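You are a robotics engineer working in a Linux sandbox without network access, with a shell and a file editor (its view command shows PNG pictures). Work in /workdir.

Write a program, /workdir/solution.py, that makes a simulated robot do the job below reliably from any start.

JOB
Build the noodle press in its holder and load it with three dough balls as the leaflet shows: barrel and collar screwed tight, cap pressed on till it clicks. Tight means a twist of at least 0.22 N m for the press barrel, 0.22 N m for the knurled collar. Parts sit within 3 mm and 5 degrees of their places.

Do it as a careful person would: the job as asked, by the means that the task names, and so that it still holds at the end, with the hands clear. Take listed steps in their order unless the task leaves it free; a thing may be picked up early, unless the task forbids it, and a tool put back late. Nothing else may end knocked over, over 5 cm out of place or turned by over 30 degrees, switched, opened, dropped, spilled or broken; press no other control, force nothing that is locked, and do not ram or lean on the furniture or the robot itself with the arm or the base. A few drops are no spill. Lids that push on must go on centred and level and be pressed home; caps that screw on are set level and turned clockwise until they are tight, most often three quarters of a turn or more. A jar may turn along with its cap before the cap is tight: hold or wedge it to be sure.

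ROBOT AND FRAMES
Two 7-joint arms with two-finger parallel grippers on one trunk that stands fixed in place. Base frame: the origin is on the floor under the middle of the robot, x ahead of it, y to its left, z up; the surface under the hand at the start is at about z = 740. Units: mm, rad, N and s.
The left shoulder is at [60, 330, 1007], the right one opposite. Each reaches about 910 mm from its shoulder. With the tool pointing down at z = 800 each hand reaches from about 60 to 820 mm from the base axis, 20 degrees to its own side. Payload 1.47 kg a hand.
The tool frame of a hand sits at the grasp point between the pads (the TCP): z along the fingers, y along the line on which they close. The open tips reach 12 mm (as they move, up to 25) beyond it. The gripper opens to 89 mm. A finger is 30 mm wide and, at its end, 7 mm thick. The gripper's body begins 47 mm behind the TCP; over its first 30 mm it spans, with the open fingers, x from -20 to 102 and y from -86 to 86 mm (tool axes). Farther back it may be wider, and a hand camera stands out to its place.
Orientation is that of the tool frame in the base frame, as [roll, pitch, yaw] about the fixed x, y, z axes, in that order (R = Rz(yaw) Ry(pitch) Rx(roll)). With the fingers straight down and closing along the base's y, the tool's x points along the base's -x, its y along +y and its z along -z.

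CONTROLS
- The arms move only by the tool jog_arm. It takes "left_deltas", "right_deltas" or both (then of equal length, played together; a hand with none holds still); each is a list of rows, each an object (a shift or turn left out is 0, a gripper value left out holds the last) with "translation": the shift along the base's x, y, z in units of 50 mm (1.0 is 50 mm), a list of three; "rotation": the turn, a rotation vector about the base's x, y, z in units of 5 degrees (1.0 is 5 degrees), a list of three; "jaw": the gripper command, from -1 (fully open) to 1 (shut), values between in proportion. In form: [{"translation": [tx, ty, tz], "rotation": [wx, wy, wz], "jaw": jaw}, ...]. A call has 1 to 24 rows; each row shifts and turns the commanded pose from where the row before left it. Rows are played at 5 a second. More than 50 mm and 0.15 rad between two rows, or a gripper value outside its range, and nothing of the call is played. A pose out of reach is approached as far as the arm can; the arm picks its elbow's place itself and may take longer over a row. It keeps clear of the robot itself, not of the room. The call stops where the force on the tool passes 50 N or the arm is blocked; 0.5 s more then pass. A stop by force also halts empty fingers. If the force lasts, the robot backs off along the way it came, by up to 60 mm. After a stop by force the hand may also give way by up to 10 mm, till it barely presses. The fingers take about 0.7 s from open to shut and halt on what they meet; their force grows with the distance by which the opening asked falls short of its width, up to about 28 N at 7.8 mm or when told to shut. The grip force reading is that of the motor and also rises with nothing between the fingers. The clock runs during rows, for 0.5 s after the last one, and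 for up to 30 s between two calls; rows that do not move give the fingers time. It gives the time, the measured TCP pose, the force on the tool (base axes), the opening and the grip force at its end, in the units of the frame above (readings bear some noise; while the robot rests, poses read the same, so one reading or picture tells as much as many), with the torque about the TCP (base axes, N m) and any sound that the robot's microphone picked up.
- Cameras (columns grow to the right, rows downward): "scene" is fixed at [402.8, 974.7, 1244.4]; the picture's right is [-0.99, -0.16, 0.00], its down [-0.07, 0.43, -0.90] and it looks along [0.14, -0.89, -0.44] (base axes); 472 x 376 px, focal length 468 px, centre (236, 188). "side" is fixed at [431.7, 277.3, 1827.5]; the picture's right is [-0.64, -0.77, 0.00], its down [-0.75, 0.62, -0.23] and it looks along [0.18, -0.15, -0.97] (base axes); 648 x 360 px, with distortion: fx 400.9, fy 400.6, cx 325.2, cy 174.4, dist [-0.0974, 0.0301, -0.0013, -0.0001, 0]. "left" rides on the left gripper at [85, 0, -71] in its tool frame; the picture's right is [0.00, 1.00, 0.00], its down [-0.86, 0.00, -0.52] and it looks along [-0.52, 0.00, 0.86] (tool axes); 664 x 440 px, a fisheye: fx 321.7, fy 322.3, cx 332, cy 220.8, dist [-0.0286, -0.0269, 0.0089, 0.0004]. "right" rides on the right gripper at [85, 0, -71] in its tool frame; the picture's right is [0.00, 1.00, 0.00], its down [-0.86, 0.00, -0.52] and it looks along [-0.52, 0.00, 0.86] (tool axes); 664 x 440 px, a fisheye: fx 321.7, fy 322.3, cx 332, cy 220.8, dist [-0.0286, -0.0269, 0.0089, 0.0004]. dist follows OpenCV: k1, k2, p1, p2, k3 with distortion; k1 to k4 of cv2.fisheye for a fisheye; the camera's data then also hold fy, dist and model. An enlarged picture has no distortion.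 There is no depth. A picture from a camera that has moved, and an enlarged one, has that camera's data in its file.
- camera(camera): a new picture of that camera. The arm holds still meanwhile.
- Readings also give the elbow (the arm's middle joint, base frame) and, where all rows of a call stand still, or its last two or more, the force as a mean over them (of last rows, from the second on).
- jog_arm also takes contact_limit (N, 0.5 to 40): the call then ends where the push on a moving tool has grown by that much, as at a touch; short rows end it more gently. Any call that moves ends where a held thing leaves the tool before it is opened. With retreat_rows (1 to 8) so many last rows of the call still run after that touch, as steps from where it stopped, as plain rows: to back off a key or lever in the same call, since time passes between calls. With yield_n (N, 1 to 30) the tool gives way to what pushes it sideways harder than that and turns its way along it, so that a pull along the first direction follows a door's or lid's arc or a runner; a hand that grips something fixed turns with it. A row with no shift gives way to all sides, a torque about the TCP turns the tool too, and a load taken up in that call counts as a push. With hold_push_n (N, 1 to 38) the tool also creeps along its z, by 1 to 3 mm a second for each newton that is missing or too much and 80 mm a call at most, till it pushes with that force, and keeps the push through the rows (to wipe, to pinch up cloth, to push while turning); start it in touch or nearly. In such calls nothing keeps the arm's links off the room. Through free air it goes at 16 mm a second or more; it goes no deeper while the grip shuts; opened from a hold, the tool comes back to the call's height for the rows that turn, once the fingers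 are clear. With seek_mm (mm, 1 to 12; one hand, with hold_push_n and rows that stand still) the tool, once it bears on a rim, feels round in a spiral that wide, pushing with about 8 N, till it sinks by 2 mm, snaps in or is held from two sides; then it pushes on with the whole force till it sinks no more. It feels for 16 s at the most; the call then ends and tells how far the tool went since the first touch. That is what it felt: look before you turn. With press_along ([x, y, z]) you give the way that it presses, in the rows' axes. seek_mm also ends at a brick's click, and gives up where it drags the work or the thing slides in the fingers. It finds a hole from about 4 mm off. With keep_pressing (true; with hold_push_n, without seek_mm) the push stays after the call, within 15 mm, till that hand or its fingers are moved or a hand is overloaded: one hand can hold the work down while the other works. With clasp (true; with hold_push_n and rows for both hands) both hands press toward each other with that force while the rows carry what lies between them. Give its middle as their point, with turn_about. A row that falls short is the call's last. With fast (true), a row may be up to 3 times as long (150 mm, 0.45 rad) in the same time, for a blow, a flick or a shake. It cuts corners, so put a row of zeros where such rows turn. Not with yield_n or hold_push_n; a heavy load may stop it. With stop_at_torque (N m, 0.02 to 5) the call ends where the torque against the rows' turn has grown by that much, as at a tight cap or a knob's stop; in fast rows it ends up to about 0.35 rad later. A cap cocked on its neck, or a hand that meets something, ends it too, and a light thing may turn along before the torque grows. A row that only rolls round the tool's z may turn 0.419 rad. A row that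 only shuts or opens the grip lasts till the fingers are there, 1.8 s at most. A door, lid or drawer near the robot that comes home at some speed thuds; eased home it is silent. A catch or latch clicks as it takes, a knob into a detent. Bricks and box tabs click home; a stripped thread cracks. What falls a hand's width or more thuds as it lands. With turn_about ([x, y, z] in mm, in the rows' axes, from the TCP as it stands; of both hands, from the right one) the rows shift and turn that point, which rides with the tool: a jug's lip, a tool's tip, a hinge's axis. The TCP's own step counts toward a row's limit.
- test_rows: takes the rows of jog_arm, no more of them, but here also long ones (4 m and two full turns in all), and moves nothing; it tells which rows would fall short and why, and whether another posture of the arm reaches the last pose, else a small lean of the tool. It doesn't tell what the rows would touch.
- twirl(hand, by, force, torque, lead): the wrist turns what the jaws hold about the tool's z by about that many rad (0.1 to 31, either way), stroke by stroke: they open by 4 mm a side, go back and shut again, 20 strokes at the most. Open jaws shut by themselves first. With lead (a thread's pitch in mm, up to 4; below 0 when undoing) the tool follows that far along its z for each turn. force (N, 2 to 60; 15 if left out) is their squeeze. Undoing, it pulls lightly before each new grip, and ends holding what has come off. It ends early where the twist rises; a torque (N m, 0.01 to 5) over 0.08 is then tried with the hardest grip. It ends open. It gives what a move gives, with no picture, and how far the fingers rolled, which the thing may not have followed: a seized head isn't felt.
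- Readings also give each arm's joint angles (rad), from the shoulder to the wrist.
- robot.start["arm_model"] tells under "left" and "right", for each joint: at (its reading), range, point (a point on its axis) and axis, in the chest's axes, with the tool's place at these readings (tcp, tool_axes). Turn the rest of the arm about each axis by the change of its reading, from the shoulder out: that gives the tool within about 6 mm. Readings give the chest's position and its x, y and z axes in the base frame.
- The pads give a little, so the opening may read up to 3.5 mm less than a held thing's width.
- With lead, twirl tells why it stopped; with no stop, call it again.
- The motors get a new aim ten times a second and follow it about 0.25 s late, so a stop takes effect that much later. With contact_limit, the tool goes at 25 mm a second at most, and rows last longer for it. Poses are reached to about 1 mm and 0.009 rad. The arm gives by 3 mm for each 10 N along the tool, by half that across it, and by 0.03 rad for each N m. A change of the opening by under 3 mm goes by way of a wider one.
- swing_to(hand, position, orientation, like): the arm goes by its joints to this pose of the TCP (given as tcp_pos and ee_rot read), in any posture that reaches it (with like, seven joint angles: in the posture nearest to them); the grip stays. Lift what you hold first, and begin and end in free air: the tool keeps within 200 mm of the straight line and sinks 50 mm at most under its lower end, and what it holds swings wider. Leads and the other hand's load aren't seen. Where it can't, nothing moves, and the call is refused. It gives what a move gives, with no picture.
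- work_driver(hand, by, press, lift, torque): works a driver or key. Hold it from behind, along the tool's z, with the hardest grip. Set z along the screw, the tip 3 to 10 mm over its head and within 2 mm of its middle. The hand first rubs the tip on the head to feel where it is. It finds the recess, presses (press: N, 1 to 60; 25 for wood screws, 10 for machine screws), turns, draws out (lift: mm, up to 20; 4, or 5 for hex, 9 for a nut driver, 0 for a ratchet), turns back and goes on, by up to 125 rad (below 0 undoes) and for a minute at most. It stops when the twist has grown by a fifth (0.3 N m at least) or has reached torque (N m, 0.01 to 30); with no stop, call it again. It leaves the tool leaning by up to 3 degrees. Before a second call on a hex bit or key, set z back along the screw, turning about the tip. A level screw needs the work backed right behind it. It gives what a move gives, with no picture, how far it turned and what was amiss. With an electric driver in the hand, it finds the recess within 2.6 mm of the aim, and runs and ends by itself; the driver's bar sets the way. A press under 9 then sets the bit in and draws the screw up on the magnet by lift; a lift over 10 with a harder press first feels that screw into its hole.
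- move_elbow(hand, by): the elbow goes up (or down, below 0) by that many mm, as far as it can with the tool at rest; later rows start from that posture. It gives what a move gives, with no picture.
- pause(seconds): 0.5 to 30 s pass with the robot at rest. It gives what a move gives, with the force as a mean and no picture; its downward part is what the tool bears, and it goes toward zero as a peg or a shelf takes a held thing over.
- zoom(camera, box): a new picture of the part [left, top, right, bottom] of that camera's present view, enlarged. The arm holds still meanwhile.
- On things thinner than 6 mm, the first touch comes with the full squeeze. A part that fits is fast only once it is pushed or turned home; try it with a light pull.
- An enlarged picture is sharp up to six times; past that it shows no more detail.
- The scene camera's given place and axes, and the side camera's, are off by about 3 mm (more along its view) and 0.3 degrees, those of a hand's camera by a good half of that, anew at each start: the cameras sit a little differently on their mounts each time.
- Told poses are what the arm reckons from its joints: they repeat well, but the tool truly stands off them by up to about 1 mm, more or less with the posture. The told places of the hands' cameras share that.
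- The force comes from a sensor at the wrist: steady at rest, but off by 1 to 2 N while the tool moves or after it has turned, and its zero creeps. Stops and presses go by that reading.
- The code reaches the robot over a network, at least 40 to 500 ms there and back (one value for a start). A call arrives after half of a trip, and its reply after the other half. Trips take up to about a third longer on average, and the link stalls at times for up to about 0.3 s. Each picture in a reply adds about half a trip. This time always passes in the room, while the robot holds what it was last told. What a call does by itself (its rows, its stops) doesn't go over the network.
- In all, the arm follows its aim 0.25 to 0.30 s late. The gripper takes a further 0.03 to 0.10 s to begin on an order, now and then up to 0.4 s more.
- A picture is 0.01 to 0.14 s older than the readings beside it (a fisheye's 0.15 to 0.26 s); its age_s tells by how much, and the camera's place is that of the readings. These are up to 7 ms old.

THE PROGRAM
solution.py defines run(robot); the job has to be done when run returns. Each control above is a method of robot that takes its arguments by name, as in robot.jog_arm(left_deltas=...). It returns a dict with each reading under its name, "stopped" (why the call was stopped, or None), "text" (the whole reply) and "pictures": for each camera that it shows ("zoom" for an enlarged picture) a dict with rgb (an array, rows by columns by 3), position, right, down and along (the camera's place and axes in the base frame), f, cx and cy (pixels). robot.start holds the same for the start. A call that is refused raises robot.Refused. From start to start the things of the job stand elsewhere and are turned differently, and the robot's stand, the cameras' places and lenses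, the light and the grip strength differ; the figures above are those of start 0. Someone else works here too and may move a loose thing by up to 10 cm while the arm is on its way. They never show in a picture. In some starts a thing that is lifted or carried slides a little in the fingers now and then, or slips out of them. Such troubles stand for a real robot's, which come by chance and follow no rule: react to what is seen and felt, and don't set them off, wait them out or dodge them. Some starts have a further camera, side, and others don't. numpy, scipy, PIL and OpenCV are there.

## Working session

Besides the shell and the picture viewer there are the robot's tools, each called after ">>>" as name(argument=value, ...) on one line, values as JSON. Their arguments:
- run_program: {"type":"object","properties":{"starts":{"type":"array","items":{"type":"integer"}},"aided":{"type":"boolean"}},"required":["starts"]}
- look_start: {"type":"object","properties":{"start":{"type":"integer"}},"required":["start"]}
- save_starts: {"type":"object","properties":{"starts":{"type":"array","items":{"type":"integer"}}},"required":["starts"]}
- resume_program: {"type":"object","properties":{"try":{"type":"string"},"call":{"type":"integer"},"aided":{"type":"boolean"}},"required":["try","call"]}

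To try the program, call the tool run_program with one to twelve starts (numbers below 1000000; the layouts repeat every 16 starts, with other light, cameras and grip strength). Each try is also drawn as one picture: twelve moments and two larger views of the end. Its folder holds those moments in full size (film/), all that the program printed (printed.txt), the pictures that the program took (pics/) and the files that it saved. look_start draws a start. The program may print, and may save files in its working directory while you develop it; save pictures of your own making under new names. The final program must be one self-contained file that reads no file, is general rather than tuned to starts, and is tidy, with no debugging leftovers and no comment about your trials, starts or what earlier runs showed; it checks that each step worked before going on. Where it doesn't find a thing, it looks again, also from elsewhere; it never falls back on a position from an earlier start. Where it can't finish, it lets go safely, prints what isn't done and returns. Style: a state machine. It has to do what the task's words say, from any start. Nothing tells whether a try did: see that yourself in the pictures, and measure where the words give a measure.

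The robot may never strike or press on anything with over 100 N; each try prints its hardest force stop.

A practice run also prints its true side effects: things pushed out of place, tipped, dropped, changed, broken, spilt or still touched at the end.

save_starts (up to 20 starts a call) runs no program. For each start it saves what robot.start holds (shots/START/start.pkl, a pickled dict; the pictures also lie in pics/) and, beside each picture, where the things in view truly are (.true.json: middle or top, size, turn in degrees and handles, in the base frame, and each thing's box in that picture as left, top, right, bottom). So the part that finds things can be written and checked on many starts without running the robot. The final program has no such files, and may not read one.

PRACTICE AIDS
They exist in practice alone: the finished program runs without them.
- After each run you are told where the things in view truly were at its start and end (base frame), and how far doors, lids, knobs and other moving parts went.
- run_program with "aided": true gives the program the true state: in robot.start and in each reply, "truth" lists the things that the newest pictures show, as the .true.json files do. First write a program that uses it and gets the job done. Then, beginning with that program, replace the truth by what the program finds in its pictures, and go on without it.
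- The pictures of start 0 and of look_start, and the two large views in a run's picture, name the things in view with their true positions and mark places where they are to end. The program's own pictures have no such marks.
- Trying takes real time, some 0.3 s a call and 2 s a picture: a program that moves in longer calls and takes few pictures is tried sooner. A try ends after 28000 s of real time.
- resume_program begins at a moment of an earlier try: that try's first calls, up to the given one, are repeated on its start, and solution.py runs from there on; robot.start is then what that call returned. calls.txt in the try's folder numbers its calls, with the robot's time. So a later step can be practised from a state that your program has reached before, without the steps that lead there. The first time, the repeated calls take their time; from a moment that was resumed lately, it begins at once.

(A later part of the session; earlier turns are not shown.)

View /workdir/pics/m1.png

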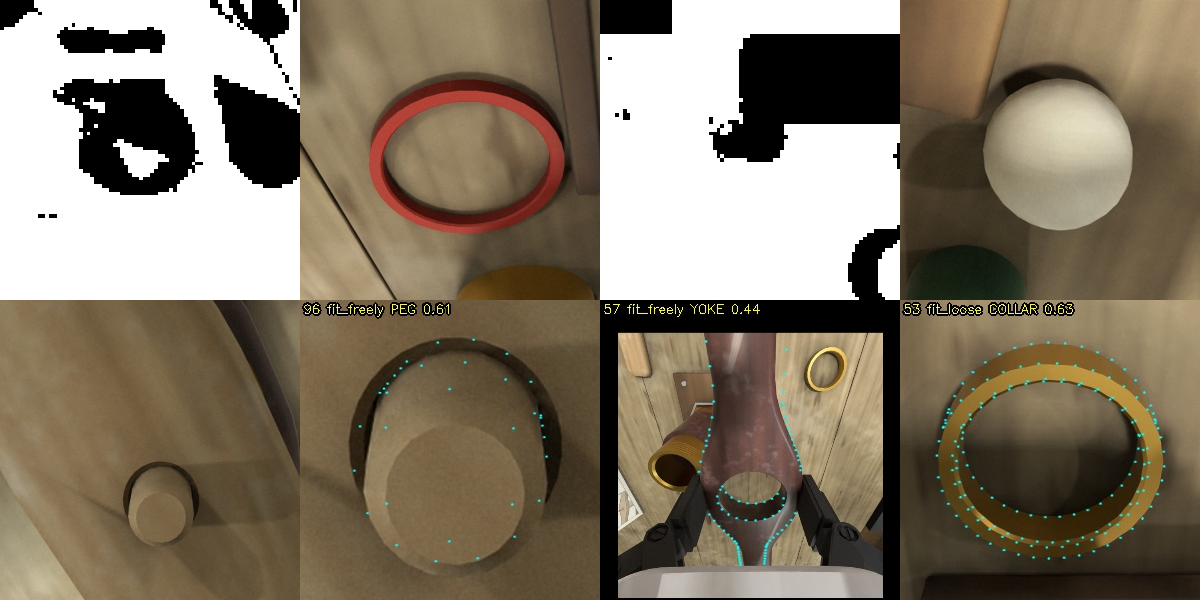

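```bash
cd /workdir/dev && wc -l p*.py dbg.py && cat p1_geometry.py p2_vision.py
```

```text
  266 p1_geometry.py
  243 p2_vision.py
  181 p3_arm.py
  132 p4_scene.py
  394 p5_plan.py
  474 p6_job.py
   82 dbg.py
 1772 total
"""Builds the noodle press in its holder and loads it, as the leaflet shows.

Every part is known by its shape. The hand cameras find it on the table, in the fingers and on the
press by fitting that shape to their pictures. A state machine takes the parts through the steps.
Lengths are in mm and angles in degrees unless a name says otherwise.
"""
import itertools
import math
from collections import Counter
from contextlib import suppress
from dataclasses import dataclass, replace
from functools import cached_property, lru_cache

import cv2
import numpy as np
from scipy.spatial.transform import Rotation

TABLE = 740.0
X, Y, Z = np.eye(3)


# ---------------------------------------------------------------------------------------- geometry

def norm(v):
    return np.linalg.norm(v, axis=-1)


def unit(v):
    return v / (norm(v)[..., None] + 1e-12)


def turn(vector):
    """The rotation matrix of a rotation vector."""
    return Rotation.from_rotvec(vector, degrees=True).as_matrix()


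def turn_of(matrix):
    return Rotation.from_matrix(matrix).as_rotvec(degrees=True)


def angle_between(a, b):
    return math.degrees(math.atan2(norm(np.cross(a, b)), np.dot(a, b)))


def swing(a, b):
    """The rotation vector of the smallest turn that takes direction a to direction b."""
    return unit(np.cross(a, b)) * angle_between(a, b)


def heading(v):
    return math.degrees(math.atan2(v[1], v[0]))


def wrap(angle, period=360.0):
    return (angle + period / 2) % period - period / 2


def spread(half, step):
    """Evenly spaced values from -half to half, zero among them."""
    return step * np.arange(-int(half / step), int(half / step) + 1)


def lattice(xs, ys, zs=(0.0,)):
    return np.stack(np.meshgrid(xs, ys, zs, indexing='ij'), -1).reshape(-1, 3).astype(float)


class Pose:
    """A position p and an orientation R."""

    def __init__(self, p=(0.0, 0.0, 0.0), R=np.eye(3)):
        self.p, self.R = np.array(p, float), np.array(R, float)

    def __mul__(self, other):
        return Pose(self.p + self.R @ other.p, self.R @ other.R)

    def inverse(self):
        return Pose(-self.R.T @ self.p, self.R.T)

    def outward(self, points):
        return np.asarray(points) @ self.R.T + self.p

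    def inward(self, points):
        return (points - self.p) @ self.R

    def shifted(self, by):
        return Pose(self.p + by, self.R)

    def turned(self, vector, about):
        rotation = turn(vector)
        return Pose(about + rotation @ (self.p - about), rotation @ self.R)

    @property
    def axis(self):
        return self.R[:, 2]

    @property
    def tilt(self):
        return angle_between(self.axis, Z)

    @property
    def yaw(self):
        return heading(self.R[:, 0])


# ------------------------------------------------------------------------------------------ shapes
# An outline is a radius, or the (x, half width) corners of one quarter of a symmetric figure.

def hexagon(across_flats):
    return (0, across_flats / math.sqrt(3)), (across_flats / 2, across_flats / math.sqrt(12))


def rectangle(length, width):
    return (0, width / 2), (length / 2, width / 2)


def handles(width):
    """A cross piece: that wide in the middle, easing into a handle on either side."""
    t = np.linspace(0, 1, 9)
    return (0, width / 2), *zip(10 + 69 * t, width / 2 + (15.4 - width / 2) * t * t * (3 - 2 * t)), (155, 15.4)


def shrunk(outline, by):
    if np.isscalar(outline):
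        return outline - by
    return tuple((min(x, outline[-1][0] - by), w - by) for x, w in outline)


def corner_distance(a, b):
    return np.hypot(np.maximum(a, 0), np.maximum(b, 0)) + np.minimum(np.maximum(a, b), 0)


def outline_distance(outline, x, y):
    if np.isscalar(outline):
        return np.hypot(x, y) - outline
    xs, widths = zip(*outline)
    return corner_distance(np.abs(x) - xs[-1], np.abs(y) - np.interp(np.abs(x), xs, widths))


def trace(outline, centre, step, least=12):
    """Points along a level outline, and its tangents there."""
    if np.isscalar(outline):
        angles = np.linspace(0, 2 * np.pi, max(least, int(2 * np.pi * outline / step)), endpoint=False)
        out = np.stack([np.cos(angles), np.sin(angles), 0 * angles], -1)
        return centre + outline * out, np.cross(Z, out)
    half = np.array([(-x, w, 0) for x, w in outline[:0:-1]] + [(x, w, 0) for x, w in outline], float)
    corners = np.concatenate([half, -half, half[:1]])
    sides = np.diff(corners, axis=0)
    ends = np.cumsum(norm(sides))
    along = np.arange(step / 2, ends[-1], step)
    side = np.searchsorted(ends, along)
    tangents = unit(sides)[side]
    return centre + corners[side + 1] - tangents * (ends[side] - along)[:, None], tangents


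class Slab:
    """An upright prism of one colour, perhaps with a hole through it and with rounded edges."""

    def __init__(self, colour, low, high, outline, hole=None, rounding=0.0, at=(0.0, 0.0)):
        self.colour, self.low, self.high, self.outline = colour, low, high, outline
        self.hole, self.rounding, self.at = hole, rounding, np.array([*at, 0.0])
        self.core = shrunk(outline, rounding)

    def distance(self, points):
        x, y, z = np.moveaxis(points - self.at, -1, 0)
        above = np.maximum(z - self.high, self.low - z) + self.rounding
        distance = corner_distance(outline_distance(self.core, x, y), above) - self.rounding
        return corner_distance(distance, -outline_distance(self.hole, x, y)) if self.hole else distance

    def skin(self, step):
        """Points all over the outside."""
        heights = np.linspace(self.low, self.high, math.ceil((self.high - self.low) / step) + 1)
        points = [trace(self.outline, self.at + z * Z, step)[0] for z in heights]
        if self.hole:
            points += [trace(shrunk(self.hole, -2), self.at + z * Z, step)[0] for z in heights[[0, -1]]]
        reach = np.abs(points[0] - self.at).max(0)
        faces = self.at + lattice(spread(reach[0], step), spread(reach[1], step), heights[[0, -1]])
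        points.append(faces[self.distance(faces * (1, 1, 0) + heights.mean() * Z) < 0])
        points = np.concatenate(points)
        slope = np.stack([self.distance(points + 0.1 * a) - self.distance(points - 0.1 * a) for a in (X, Y, Z)], -1)
        return points - unit(slope) * self.distance(points)[:, None]

    def contours(self, step):
        """Lines as (points, tangents, radius): the eye sees an edge that far to either side of them."""
        low, high = self.low + self.rounding, self.high - self.rounding
        lines = [(*trace(self.core, self.at + z * Z, step, 28), self.rounding) for z in (low, high)]
        if np.isscalar(self.outline) and high - low > 6:
            axis = self.at + np.arange(low + 1.5, high - 1, step)[:, None] * Z
            lines.append((axis, np.tile(Z, (len(axis), 1)), self.outline))
        return lines


class Shape:
    """A solid made of slabs. Marks are further level edges on it, each (outline, z) or (outline, z, x, y)."""

    def __init__(self, slabs, marks=(), period=0):
        self.slabs, self.marks = slabs, marks
        self.period = period                # the turn after which it looks the same; 0 if it is round
        self.height = max(slab.high for slab in slabs)
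        self.middle = self.height / 2 * Z
        self.hull = np.concatenate([slab.skin(12.0) for slab in slabs])
        self.radius = norm(self.hull - self.middle).max()
        self.bounds = self.hull.min(0) - 6, self.hull.max(0) + 6

    def distance(self, points, beyond=0.0):
        """Signed distances, exact for the points that are nearer than `beyond`."""
        result = np.maximum(self.bounds[0] - points, points - self.bounds[1]).max(-1)
        near = result <= beyond
        if near.any():
            result[near] = np.min([slab.distance(points[near]) for slab in self.slabs], axis=0)
        return result

    @cached_property
    def patches(self):
        """Points of the surface, and the colour of each."""
        skins = [slab.skin(np.clip(self.radius / 7, 3, 9)) for slab in self.slabs]
        return np.concatenate(skins), np.repeat([slab.colour for slab in self.slabs], [len(s) for s in skins])

    @cached_property
    def contours(self):
        step = np.clip(self.radius / 14, 1.5, 4)
        lines = [line for slab in self.slabs for line in slab.contours(step)]
        lines += [(points, tangents, -radius) for points, tangents, radius in lines if radius]
        for outline, z, *at in self.marks:
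            lines.append((*trace(outline, np.array([*(at or (0, 0)), z], float), step), 0.0))
        return (np.concatenate([line[0] for line in lines]), np.concatenate([line[1] for line in lines]),
                np.concatenate([np.full(len(line[0]), float(line[2])) for line in lines]))


@dataclass
class Body:
    shape: Shape
    pose: Pose

    def distance(self, points, beyond=0.0):
        return self.shape.distance(self.pose.inward(points), beyond)

    @property
    def middle(self):
        return self.pose.outward(self.shape.middle)

    @property
    def hull(self):
        return self.pose.outward(self.shape.hull)


HOLDER = Shape([Slab('brown', 0, 14, rectangle(150, 100), rounding=0.8),
                Slab('grey', 14, 25.2, hexagon(67.6), hexagon(59))],
               [(hexagon(61), 25.2), (hexagon(57), 22)] + [(3.8, 16.2, x, y) for x in (-60, 60) for y in (-35, 35)],
               180)
RING = Shape([Slab('brass', 0, 20, hexagon(56), 16.4), Slab('brass', 20, 28, 24, 16.4), Slab('brass', 28, 35, 24, 20.5)],
             [(21, 35), (20, 34), (20, 28), (16.4, 28), (16.4, 0)], 60)
DIE = Shape([Slab('grey', 0, 14, 19.5, rounding=1.2)],
            [(19.5, 12.8), (18.5, 14), (2.5, 14)] + [(2.5, 14, x, y) for x, y, _ in trace(11, 0, 99, 6)[0]], 60)
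SEAL = Shape([Slab('red', 0, 5, 28.5, 24.6)], [(24.2, 1.3), (24.4, 4.6)])
BARREL = Shape([Slab('brass', 0, 16, 28, 24), Slab('maroon', 16, 92, 28, 19), Slab('brass', 92, 127, 23.6, 19.3)],
               [(20.2, 127), (18.3, 125)])
YOKE = Shape([Slab('maroon', 0, 18, handles(72.4), 24.2, 6)], [(24.2, 16.5), (24.2, 0)], 180)
COLLAR = Shape([Slab('brass', 0, 14, 29.1, 24.5)], [(25.2, 14), (24.2, 13), (24.2, 1)])
BALL = Shape([Slab('white', 0, 27.7, 13.85, rounding=13.84)])
PEG = Shape([Slab('white', 0, 75, 18), Slab('pale', 75, 105, 6, rounding=1.5)], [(4.5, 105)])
BAR = Shape([Slab('pale', 0, 16, handles(52.6), 6.6, 6)], [(6.6, 15)], 180)
CAP = Shape([Slab('green', 0, 21, 13, rounding=2)], [(6.6, 0)])
ONE_WAY_UP = (RING, BARREL, PEG, CAP)
LEAFLET = Shape([Slab('white', -6, 0, rectangle(420, 282), at=(0, 141))], period=360)


# ------------------------------------------------------------------------------------------ vision

# Ranges of log(red / green), log(blue / green) and log(brightness), all relative to the table top.
COLOURS = {
    'table': ((-0.02, 0.02), (-0.04, 0.05), (-1.0, 0.6)),
    'brown': ((0.08, 0.26), (-0.16, 0.04), (-1.3, 0.2)),
    'brass': ((-0.08, 0.28), (-1.00, -0.20), (-1.5, 0.8)),
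    'grey': ((-0.18, -0.05), (0.13, 0.34), (-0.9, 1.0)),
    'white': ((-0.16, -0.035), (0.09, 0.30), (-0.7, 1.0)),
    'red': ((0.35, 1.40), (-0.08, 0.16), (-1.6, 0.2)),
    'maroon': ((0.08, 0.28), (0.03, 0.22), (-1.5, -0.1)),
    'pale': ((0.05, 0.11), (-0.11, -0.02), (-0.6, 0.6)),
    'green': ((-1.00, -0.30), (-0.20, 0.10), (-1.5, 0.2)),
}

CELL = 2.5
GROUND = lattice(np.arange(200, 1000, CELL), spread(700, CELL), [TABLE]).reshape(int(800 / CELL), -1, 3)


def sample(image, uv, outside=cv2.BORDER_REPLICATE):
    """The values of an image at pixel positions."""
    flat = uv.reshape(-1, 2).astype(np.float32)
    padded = np.resize(flat, (math.ceil(len(flat) / 1024), 1024, 2))
    values = cv2.remap(image, padded, None, cv2.INTER_LINEAR, borderMode=outside)
    return values.reshape(-1, *image.shape[2:])[:len(flat)].reshape(*uv.shape[:-1], *image.shape[2:])


def blur(image, sigma):
    return cv2.GaussianBlur(image, (0, 0), max(sigma, 0.5))


def colour_features(rgb):
    red, green, blue = np.moveaxis(np.log(rgb + np.float32(8)), -1, 0)
    return np.stack([red - green, blue - green, (red + green + blue) / 3], -1)


class View:
    """A picture with its camera. `wood` is the colour that the table has in this camera."""

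    def __init__(self, picture, wood=None):
        self.rgb = picture['rgb']
        self.size = np.array(self.rgb.shape[1::-1])
        axes = Rotation.from_matrix(np.transpose([picture['right'], picture['down'], picture['along']]))
        self.pose = Pose(picture['position'], axes.as_matrix())
        self.focal = np.array([picture['f'], picture.get('fy', picture['f'])])
        self.centre = np.array([picture['cx'], picture['cy']]) - 0.5
        self.fisheye = picture['dist'] if picture.get('model') == 'fisheye' else None
        self.wood = wood
        self.uncovered = np.ones(self.rgb.shape[:2], np.uint8)
        self.likeness, self.levels = {}, {}

    def project(self, points):
        local = self.pose.inward(points)
        if self.fisheye is None:
            scale = 1 / np.maximum(local[..., 2], 1e-3)
        else:
            off_axis = norm(local[..., :2]) + 1e-9
            angle = np.arctan2(off_axis, local[..., 2])
            scale = angle * np.polyval([*self.fisheye[::-1], 1], np.minimum(angle, 1.3) ** 2) / off_axis
        return self.centre + self.focal * local[..., :2] * scale[..., None]

    def shows(self, points):
        uv = self.project(points)
        ahead = unit(self.pose.inward(points))[..., 2] > 0.5
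        return ahead & ((uv > 2) & (uv < self.size - 3)).all(-1) & (sample(self.uncovered, uv) > 0)

    def cover(self, corners):
        """Leaves out the part of the picture that a convex thing with these corners takes up."""
        if len(corners):
            cv2.fillConvexPoly(self.uncovered, cv2.convexHull(self.project(corners).astype(np.int32)), 0)

    def scale(self, point):
        """Pixels per mm near a point."""
        across = unit(np.cross(point - self.pose.p, self.pose.R.T[:2]))
        return norm(self.project(point + across) - self.project(point)).mean()

    def table_colour(self):
        ground = lattice(np.arange(300, 750, 10), self.pose.p[1] * 0.5 + spread(300, 10), [TABLE])
        return np.median(sample(self.features, self.project(ground[self.shows(ground)])), axis=0)

    @cached_property
    def features(self):
        return colour_features(blur(self.rgb.astype(np.float32), 0.8))

    def like(self, colour):
        """For each pixel, from 0 to 1, how much it looks like that colour."""
        if colour not in self.likeness:
            low, high = np.transpose(COLOURS[colour]) + self.wood
            excess = np.maximum(0, np.maximum(low - self.features, self.features - high)) / (0.02, 0.03, 0.25)
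            self.likeness[colour] = np.exp(-(excess ** 2).sum(-1)).astype(np.float32) * self.uncovered
        return self.likeness[colour]

    def from_above(self, colour, height):
        """A map over GROUND of how much a level plane at that height looks like that colour."""
        height = round(height / 4) * 4
        if height not in self.levels:
            plane = GROUND + (height - TABLE) * Z
            self.levels[height] = np.where(self.shows(plane)[..., None], self.project(plane), -9).astype(np.float32)
        return sample(self.like(colour), self.levels[height], cv2.BORDER_CONSTANT)

    def edge_field(self, sigma):
        """Contrast at each pixel as (cos, sin) of twice its direction, then its strength; all squared."""
        features = blur(self.features, sigma) * np.float32((2.0, 1.5, 1.0)) * np.float32(math.hypot(sigma, 1.2))
        du, dv = (cv2.Sobel(features, cv2.CV_32F, *order, scale=2.5 / 8) for order in ((1, 0), (0, 1)))
        return np.stack([du * du - dv * dv, 2 * du * dv, du * du + dv * dv], -1).sum(2)

    def unhidden(self, points, bodies):
        """Which of the points are in the picture with nothing in front of them."""
        steps = np.concatenate([np.arange(0.0, 24, 1.5), np.arange(24, 260, 4.0)])
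        seen = self.shows(points)
        for body in bodies:
            rays = self.pose.p - points[seen]
            passing = norm(np.cross(body.middle - points[seen], unit(rays))) < body.shape.radius + 5
            which, rays = np.flatnonzero(seen)[passing], rays[passing]
            lengths = np.minimum(steps, norm(rays)[:, None] - 30)
            way = points[which, None] + unit(rays)[:, None] * lengths[..., None]
            seen[which] = body.distance(way).min(1, initial=1.0) > -0.35
        return seen


def visible_edges(view, body, others):
    """The edges that a body would show in a view, as points and tangents in the body's own frame."""
    points, tangents, radii = body.shape.contours
    sight = body.pose.inward(view.pose.p) - points
    sight -= tangents * (sight * tangents).sum(-1)[:, None]
    lean = np.clip(radii / norm(sight), -0.9, 0.9)[:, None]
    side = np.cross(tangents, unit(sight)) * np.sqrt(1 - lean ** 2) + unit(sight) * lean
    points = points + radii[:, None] * side
    keep = (radii == 0) | (body.shape.distance(points) > -0.08)
    keep[keep] = view.unhidden(body.pose.outward(points[keep]), [body, *others])
    return points[keep], tangents[keep]


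def edge_normals(view, pose, points, tangents):
    uv = view.project(pose.outward(points))
    along = unit(view.project(pose.outward(points + 0.1 * tangents)) - uv)
    return uv, along[:, ::-1] * (1, -1)


def doubled(normals):
    return np.stack([normals[:, 0] ** 2 - normals[:, 1] ** 2, 2 * normals[:, 0] * normals[:, 1]], -1)


def visible_patches(view, body, others, most=160):
    points, colours = body.shape.patches
    chosen = np.random.default_rng(0).permutation(len(points))[:2 * most]
    points, colours = body.pose.outward(points[chosen]), colours[chosen]
    seen = body.distance(points + 2 * unit(points - view.pose.p)) < -0.5
    seen[seen] = view.unhidden(points[seen], [body, *others])
    return points[seen], colours[seen]


def colour_match(view, points, colours):
    """The share of surface points that have their colour; `points` may hold many placings of them."""
    uv = view.project(points)
    found = [sample(view.like(c), uv[..., colours == c, :], cv2.BORDER_CONSTANT).sum(-1) for c in set(colours)]
    return sum(found) / max(len(colours), 1)


def match(view, shape, poses, shifts, others=()):
    """Tries each pose with each shift. Gives (score, pose) for the best shift of each, the best first."""
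    scale = view.scale(poses[0].outward(shape.middle))
    field = view.edge_field(0.5 * scale)
    field = blur(field[..., :2] / (field[..., 2:] + 0.2 ** 2), 0.7 * scale)
    results = []
    for pose in poses:
        points, tangents = visible_edges(view, Body(shape, pose), others)
        patches, colours = visible_patches(view, Body(shape, pose), others)
        if len(points) < 12 or len(patches) < 6:
            continue
        some = slice(None, None, math.ceil(len(points) / 160))
        normals = edge_normals(view, pose, points[some], tangents[some])[1]
        uv = view.project(pose.outward(points[some]) + shifts[:, None])
        scores = (sample(field, uv, cv2.BORDER_CONSTANT) * doubled(normals)).sum(-1).mean(-1)
        scores += 0.5 * colour_match(view, patches + shifts[:, None], colours)
        results.append((scores.max(), pose.shifted(shifts[scores.argmax()])))
    return sorted(results, key=lambda result: -result[0])


def edge_peaks(field, uv, normals, scale, reach):
    """Looks across each edge. Gives offsets in mm, and weights that are above zero where an edge lies."""
    step = max(0.5, 0.12 * scale)
    offsets = spread(reach * scale + 2 * step, step)
    across = uv[:, None] + offsets[:, None] * normals[:, None]
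    along = (normals[:, ::-1] * (1, -1))[:, None] * max(1.0, 0.5 * scale)
    values = sum(sample(field, across + k * along) for k in (-1, 0, 1)) / 3
    strength = np.sqrt(np.maximum((values[..., :2] * doubled(normals)[:, None]).sum(-1), 0))
    before, here, after = strength[:, :-2], strength[:, 1:-1], strength[:, 2:]
    peak = (here > before) & (here >= after) & (here > 0.04) & (here ** 2 > 0.7 * values[:, 1:-1, 2])
    between = np.where(peak, (after - before) / (2 * (2 * here - before - after) + 1e-9), 0)
    return (offsets[1:-1] + between * step) / scale, peak * here ** 2 / (here ** 2 + 0.12 ** 2)


@dataclass
class Sighting:
    pose: Pose
    edges: float            # the share of the shape's edges that were seen where they belong
    colour: float           # the share of its surface that had the right colour
    count: int = 0          # of the edge points looked for

    @property
    def score(self):
        return self.edges + 0.3 * self.colour

    @property
    def evidence(self):
        return self.count * (self.edges - 0.5)


def refine(view, shape, pose, slack, others=(), frame=np.eye(3), reach=3.0):
    """Draws a pose onto the edges in a view.

    `slack` is how far it may shift along and turn about the axes of `frame` without good evidence.
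    """
    scale = view.scale(pose.outward(shape.middle))
    field = view.edge_field(0.15 * scale)
    fine = max(0.3, 0.7 / scale)
    stiffness = np.diag(1 / np.array(slack, float) ** 2)
    moved = np.zeros(6)
    for widest in (reach * 0.6, reach * 0.3, fine, None):
        points, tangents = visible_edges(view, Body(shape, pose), others)
        if len(points) < 12:
            return Sighting(pose, 0.0, 0.0)
        uv, normals = edge_normals(view, pose, points, tangents)
        offsets, weights = edge_peaks(field, uv, normals, scale, reach)
        if widest is None:
            break
        points, middle = pose.outward(points), pose.outward(shape.middle)
        motions = [*frame.T, *(np.radians(np.cross(axis, points - middle)) for axis in frame.T)]
        slopes = np.stack([((view.project(points + 0.1 * m) - uv) * normals).sum(-1) for m in motions], -1)
        slopes /= 0.1 * scale
        change = np.zeros(6)
        for width in np.geomspace(max(widest, fine), max(widest / 2, fine), 6):
            pull = weights * np.exp(-0.5 * ((offsets - (slopes @ change)[:, None]) / width) ** 2)
            pull /= (pull.sum(1, keepdims=True) + 0.1) * 8 * width ** 2
            change = np.linalg.solve((slopes.T * pull.sum(1)) @ slopes + stiffness,
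                                     slopes.T @ (pull * offsets).sum(1) - stiffness @ moved)
        moved += change
        pose = pose.turned(frame @ change[3:], middle).shifted(frame @ change[:3])
    edges = (np.minimum(2 * weights, 1) * np.exp(-0.5 * (offsets / (1.3 * fine)) ** 2)).max(1).mean()
    return Sighting(pose, edges, colour_match(view, *visible_patches(view, Body(shape, pose), others)), len(uv))
```

```bash
cd /workdir/dev && cat p3_arm.py p4_scene.py
```

```text
# -------------------------------------------------------------------------------------------- arms
# A stance is a tool pose as (x, y, z, lean about x, lean about y, yaw). Its yaw counts whole turns too,
# so that the straight way between two stances keeps the wrist within its range.

OPEN = 88.8
DOWN = np.diag([-1.0, 1.0, -1.0])
WRIST_BEHIND, WRIST_ASIDE, ARM_SHORTEST, ARM_LONGEST = 247.0, 76.0, 220.0, 641.0


class Trouble(Exception):
    """A step did not go as planned."""


def tip(opening):
    """How far the finger tips reach beyond the TCP."""
    return math.sqrt(55 ** 2 - (opening / 2 - 8.9) ** 2) - 30


@lru_cache(maxsize=None)
def hand_boxes(opening):
    """The hand as boxes in the tool frame, each (lowest corner, highest corner). Its camera sees the first eight."""
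    inner, end = opening / 2, tip(opening)
    links = min(86, inner + 52)
    boxes = [((-15, inner, end - 14), (15, inner + 8, end)), ((-15, inner, end - 44), (15, inner + 13, end - 14)),
             ((-15, inner, -47), (15, inner + 30, end - 44))]
    boxes += [((x0, -y1, z0), (x1, -y0, z1)) for (x0, y0, z0), (x1, y1, z1) in boxes]
    boxes += [((-18, -links, -90), (18, links, -47)), ((-26, -52, -77), (26, 52, -47)),
              ((-38, -54, -150), (38, 54, -58)), ((-58, -28, -122), (-33, 28, -80)),
              ((70, -15, -104), (111, 15, -63)), ((30, -15, -128), (85, 15, -85))]
    return np.array(boxes, float)


@lru_cache(maxsize=None)
def hand_corners(opening):
    return np.array([lattice(*box.T) for box in hand_boxes(opening)])


def pose_at(stance):
    return Pose(stance[:3], turn([*stance[3:5], 0]) @ turn(stance[5] * Z) @ DOWN)


def steps_along(stances, length, angle):
    """Stances along a path, without its first, no farther apart than that length and that angle."""
    steps = []
    for a, b in itertools.pairwise(stances):
        change = b - a
        count = math.ceil(max(norm(change[:3]) / length, (norm(change[3:5]) + abs(change[5])) / angle, 1))
        steps.extend(np.linspace(a, b, count + 1)[1:])
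    return steps


class Arm:
    """One arm with its gripper and its camera."""

    def __init__(self, robot, name):
        self.robot, self.name, self.reading = robot, name, robot.start
        self.side = 1 if name == 'left' else -1
        self.shoulder = robot.start['chest position'] + np.array([60, 330 * self.side, 0])
        self.lens = View(robot.camera(camera=name)['pictures'][name])
        self.lens.pose = self.pose.inverse() * self.lens.pose
        self.lens_error = np.zeros(3)       # where the camera truly sits, from its told place, in the tool frame
        self.wood = None
        self.heard = ''

    def call(self, control, **arguments):
        self.reading = getattr(self.robot, control)(**arguments)
        self.heard += ''.join(line for line in self.reading['text'].splitlines() if line.startswith('heard'))
        return self.reading

    def read(self, what):
        return np.array(self.reading[f'{self.name}_{what}'], float)

    @property
    def pose(self):
        return Pose(self.read('tcp_pos'), Rotation.from_euler('xyz', self.read('ee_rot')).as_matrix())

    @property
    def opening(self):
        return float(self.read('opening'))

    @property
    def stance(self):
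        return self.stance_of(self.pose, 180 + math.degrees(self.read('joint angles')[6]))

    def bearing(self, pose):
        return heading(pose.p - WRIST_BEHIND * pose.axis - self.shoulder)

    def stance_of(self, pose, twist=170.0):
        """The stance of a pose, with the wrist as near to that twist as may be."""
        lean = swing(-Z, pose.axis)
        near = self.bearing(pose) + self.side * twist
        return np.array([*pose.p, *lean[:2], near + wrap(heading(turn(-lean) @ pose.R @ -X) - near)])

    def stance_near(self, pose):
        return self.stance_of(pose, self.twist(self.stance))

    def twist(self, stance):
        """How far the wrist is turned from having its camera face the shoulder."""
        return self.side * (stance[5] - self.bearing(pose_at(stance)))

    def upright(self, point, twist=30.0):
        """The stance with the fingers straight down at a point."""
        return np.array([*point, 0, 0, heading(point - self.shoulder) + self.side * twist])

    def wrist(self, pose):
        """Where the forearm ends."""
        behind = pose.p - WRIST_BEHIND * pose.axis
        inward = (self.shoulder - behind) * (1, 1, 0)
        return behind + WRIST_ASIDE * unit(np.cross(np.cross(pose.axis, inward), pose.axis))

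    def reaches(self, pose):
        return ARM_SHORTEST < norm(self.wrist(pose) - self.shoulder) < ARM_LONGEST

    def eased(self, pose):
        """The pose, with the wrist leaning toward the shoulder as far as it takes to reach it."""
        outward = unit(np.cross(pose.p - self.shoulder, Z))
        return next(filter(self.reaches, (pose.turned(lean * outward, pose.p) for lean in range(45))), pose)

    def rows(self, stances, length, angle):
        poses = [self.pose, *map(pose_at, steps_along([self.stance, *stances], length, angle))]
        return [{'translation': list((b.p - a.p) / 50), 'rotation': list(turn_of(b.R @ a.R.T) / 5)}
                for a, b in itertools.pairwise(poses)]

    def jog(self, rows, **options):
        """Plays rows; tells whether all of them were played."""
        return not any(self.call('jog_arm', **{f'{self.name}_deltas': rows[i:i + 24]}, **options)['stopped']
                       for i in range(0, len(rows), 24))

    def travel(self, stances):
        """Goes through free air."""
        if not self.jog(self.rows(stances, 30, 8)):
            raise Trouble(f'the {self.name} arm stopped on its way: {self.reading["stopped"]}')
        missed = self.pose.inverse() * pose_at(stances[-1])
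        if norm(missed.p) > 6 or norm(turn_of(missed.R)) > 3:
            raise Trouble(f'the {self.name} arm fell short of its aim')

    def creep(self, goal, limit=6.0, step=5.0):
        """Goes slowly to a pose nearby and halts at a touch; tells whether it got there."""
        free = self.jog(self.rows([self.stance_near(goal)], step, 3), contact_limit=limit)
        if 'out of reach' in self.reading['text'] and norm(self.pose.p - goal.p) > 3:
            raise Trouble(f'the {self.name} arm fell short of its aim')
        return free

    def settle(self, goal):
        """Goes exactly to a pose nearby; tells whether the way was free."""
        for _ in range(4):
            missed = self.pose.inverse() * goal
            if norm(missed.p * (1, 1, 0.5)) < 0.4 and norm(turn_of(missed.R)) < 0.3:
                break
            if not self.creep(goal):
                return False
        return True

    def withdraw(self, goal):
        """Goes slowly out from among things."""
        if not self.creep(self.eased(goal), 12):
            raise Trouble(f'the {self.name} arm stopped as it drew back: {self.reading["stopped"]}')

    def open_to(self, opening):
        self.jog([{'jaw': 1 - 2 * min(opening, OPEN) / OPEN}, {}])

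    def view_of(self, picture):
        view = View(picture, self.wood)
        view.pose = view.pose.shifted(self.pose.R @ self.lens_error)
        for corners in hand_corners(round(self.opening))[:8]:
            view.cover(self.pose.outward(corners))
        return view

    def look(self):
        return self.view_of(self.robot.camera(camera=self.name)['pictures'][self.name])

    def zoom(self, points, margin):
        """An enlarged view of the points with a margin round them."""
        local = self.pose.inward(points)
        uv = self.lens.project(local)
        margin *= self.lens.scale(local.mean(0))
        low = np.clip(uv.min(0) - margin, 0, self.lens.size - 40)
        high = np.clip(uv.max(0) + margin, low + 40, self.lens.size)
        return self.view_of(self.robot.zoom(camera=self.name, box=[int(v) for v in (*low, *high)])['pictures']['zoom'])


# ---------------------------------------------------------------------------------- finding things

def resting(shape, orientation, at=(0.0, 0.0)):
    """The pose of a shape that lies on the table with its middle over a point."""
    middle = orientation @ shape.middle
    return Pose((at[0] - middle[0], at[1] - middle[1], TABLE - (shape.hull @ orientation[2]).min()), orientation)


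def upright_ways(shape):
    return [turn(yaw * Z) for yaw in range(0, shape.period or 1, 10 if shape.radius < 60 else 5)]


def fallen_ways(shape):
    """The ways to lie on its side, and the ways to stand on its head."""
    lying = [turn(yaw * Z) @ turn(90 * Y) for yaw in range(0, 360, 10)]
    return [lying, [way @ DOWN for way in upright_ways(shape)]] if shape in ONE_WAY_UP else []


def upended(shape):
    return Pose(shape.height * Z, DOWN)


def clashes(shape, pose, others):
    """Whether a shape would be where something else is."""
    inside = pose.outward((shape.hull - shape.middle) * 0.8 + shape.middle)
    return any((other.distance(inside) < 0).mean() > 0.15 for other in others)


def colour_map(view, shape, pose):
    """For each place on the table, how well the colours there suit the shape."""
    side = spread(shape.radius + 15, CELL)
    score, area = 0, 0
    for slab in shape.slabs:
        height = pose.outward((slab.low + slab.high) / 2 * Z)[2]
        window = pose.inward(lattice(side, side, [height]).reshape(len(side), -1, 3))
        inside, around = slab.distance(window) < 0, np.abs(shape.distance(window, 15) - 10) < 5
        kernel = inside - 0.7 * around * inside.sum() / around.sum()
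        score += cv2.filter2D(view.from_above(slab.colour, height), -1, kernel, borderType=cv2.BORDER_CONSTANT)
        area += inside.sum()
    return score / area


def yawed(shape, pose, by):
    """A pose and its neighbours, turned about the vertical by up to that angle."""
    if not shape.period and abs(pose.axis[2]) > 0.9:
        return [pose]
    return [pose.turned(yaw * Z, pose.outward(shape.middle)) for yaw in spread(by, 150 / shape.radius)]


def candidates(view, shape, ways, others, count=7):
    """Where a wide view may show a shape on the table, as (score, pose), the likeliest first."""
    maps = np.array([colour_map(view, shape, resting(shape, way)) for way in ways])
    best = maps.max(0)
    found = []
    while count and best.max() > 0.15:
        cell = np.unravel_index(best.argmax(), best.shape)
        best[norm(GROUND - GROUND[cell]) < min(shape.radius, 25)] = 0
        pose = resting(shape, ways[maps[:, cell[0], cell[1]].argmax()], GROUND[cell])
        hull = pose.outward(shape.hull)
        if view.shows(hull).mean() > 0.7 and view.unhidden(hull[::5] + 15 * Z, others).mean() > 0.5:
            count -= 1
            found += match(view, shape, yawed(shape, pose, 4), lattice(spread(8, 1.6), spread(8, 1.6)), others)[:1]
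    return sorted(found, key=lambda result: -result[0])


def convincing(shape, sighting):
    return sighting.edges > (0.5 if shape.radius > 45 else 0.62) and sighting.colour > 0.35


def levelled(orientation):
    """The nearest orientation in which a part stands or lies on a level surface."""
    axis = orientation[:, 2]
    return turn(swing(axis, axis * (Z if abs(axis[2]) > 0.7 else X + Y))) @ orientation


def fit_freely(view, shape, poses, shifts, others):
    """The best fit near any of the poses, with position and tilt left free."""
    slack = (9, 9, 9, 9, 9, 9 if shape.period else 0.01)
    if shape is BALL:
        poses, slack = poses[:1], (9, 9, 9, 0.01, 0.01, 0.01)
    fits = [refine(view, shape, pose, slack, others, pose.R) for _, pose in match(view, shape, poses, shifts, others)[:3]]
    return max(fits, key=lambda sighting: sighting.score, default=Sighting(poses[0], 0.0, 0.0))


def fit_level(view, shape, pose, leeway, others, rise=0.01):
    """The best fit near a pose whose tilt is known, and whose height is known to within `rise`."""
    around = lattice(spread(leeway, 1), spread(leeway, 1))
    poses = yawed(shape, pose, 6 if shape.radius > 25 else 30)
    for _, pose in match(view, shape, poses, around, others)[:1]:
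        return refine(view, shape, pose, (9, 9, rise, 0.01, 0.01, 9 if len(poses) > 1 else 0.01), others)
    return Sighting(pose, 0.0, 0.0)


def fit_loose(view, shape, guess, leeway, others):
    """Fits a part near a guess. It lies flat on the table unless the view shows it to rest on something."""
    middle = guess.outward(shape.middle)
    rise = (view.pose.p - middle) / (view.pose.p - middle)[2]
    orientation = levelled(guess.R)
    raised = middle[2] - resting(shape, orientation).outward(shape.middle)[2]
    flat = fit_level(view, shape, resting(shape, orientation, middle - raised * rise), leeway, others)
    if shape is CAP:
        flat = max(flat, fit_level(view, shape, flat.pose * upended(shape), 2, others), key=lambda fit: fit.evidence)
    poses = [flat.pose, *yawed(shape, guess, 30 * (shape is DIE))]
    if clashes(shape, flat.pose, others):
        flat.edges = 0
    if flat.edges < 0.7:
        poses += [guess.turned(turn(yaw * Z) @ X * 12, middle) for yaw in range(0, 360, 45)]
    around = lattice(spread(4, 1), spread(4, 1))
    free = fit_freely(view, shape, poses, np.concatenate([around, around + 9 * rise]), others)
    hull = free.pose.outward(shape.hull)
    borne = -4 < hull[:, 2].min() - TABLE < 20 or any(abs(other.distance(hull, 9).min()) < 6 for other in others)
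    propped = borne and hull[:, 2].max() > flat.pose.outward(shape.hull)[:, 2].max() + 5
    return free if propped and free.edges > flat.edges + 0.1 else flat


def ball_outline(view, barrel, height):
    """The share of its outline that a ball shows at a height in the barrel. All but the lowest lie against the wall."""
    around = lattice(spread(6, 0.5), spread(6, 0.5))
    around = around[(norm(around) < 5.8) & (norm(around) >= 3.5 * (height > BALL.height))]
    for _, pose in match(view, BALL, [barrel.pose.shifted(height * Z)], around, [barrel]):
        return refine(view, BALL, pose, (0.1, 0.1, 1, 0.01, 0.01, 0.01), reach=1.5).edges
    return 0.0


def fit_leaflet(views, holder):
    """The leaflet's front, which leans back somewhere behind the holder: the fit that most views agree with."""
    poses = [Pose(holder.p + 230 * X, turn((yaw - 90) * Z) @ turn(70 * X)) for yaw in spread(8, 2)]
    shifts = lattice(spread(75, 3), spread(200, 5))
    fits = [pose for view in views for score, pose in match(view, LEAFLET, poses, shifts)[:1] if score > 0.6]
    return min(fits, key=lambda pose: sum(norm(pose.p - other.p) for other in fits), default=None)
```

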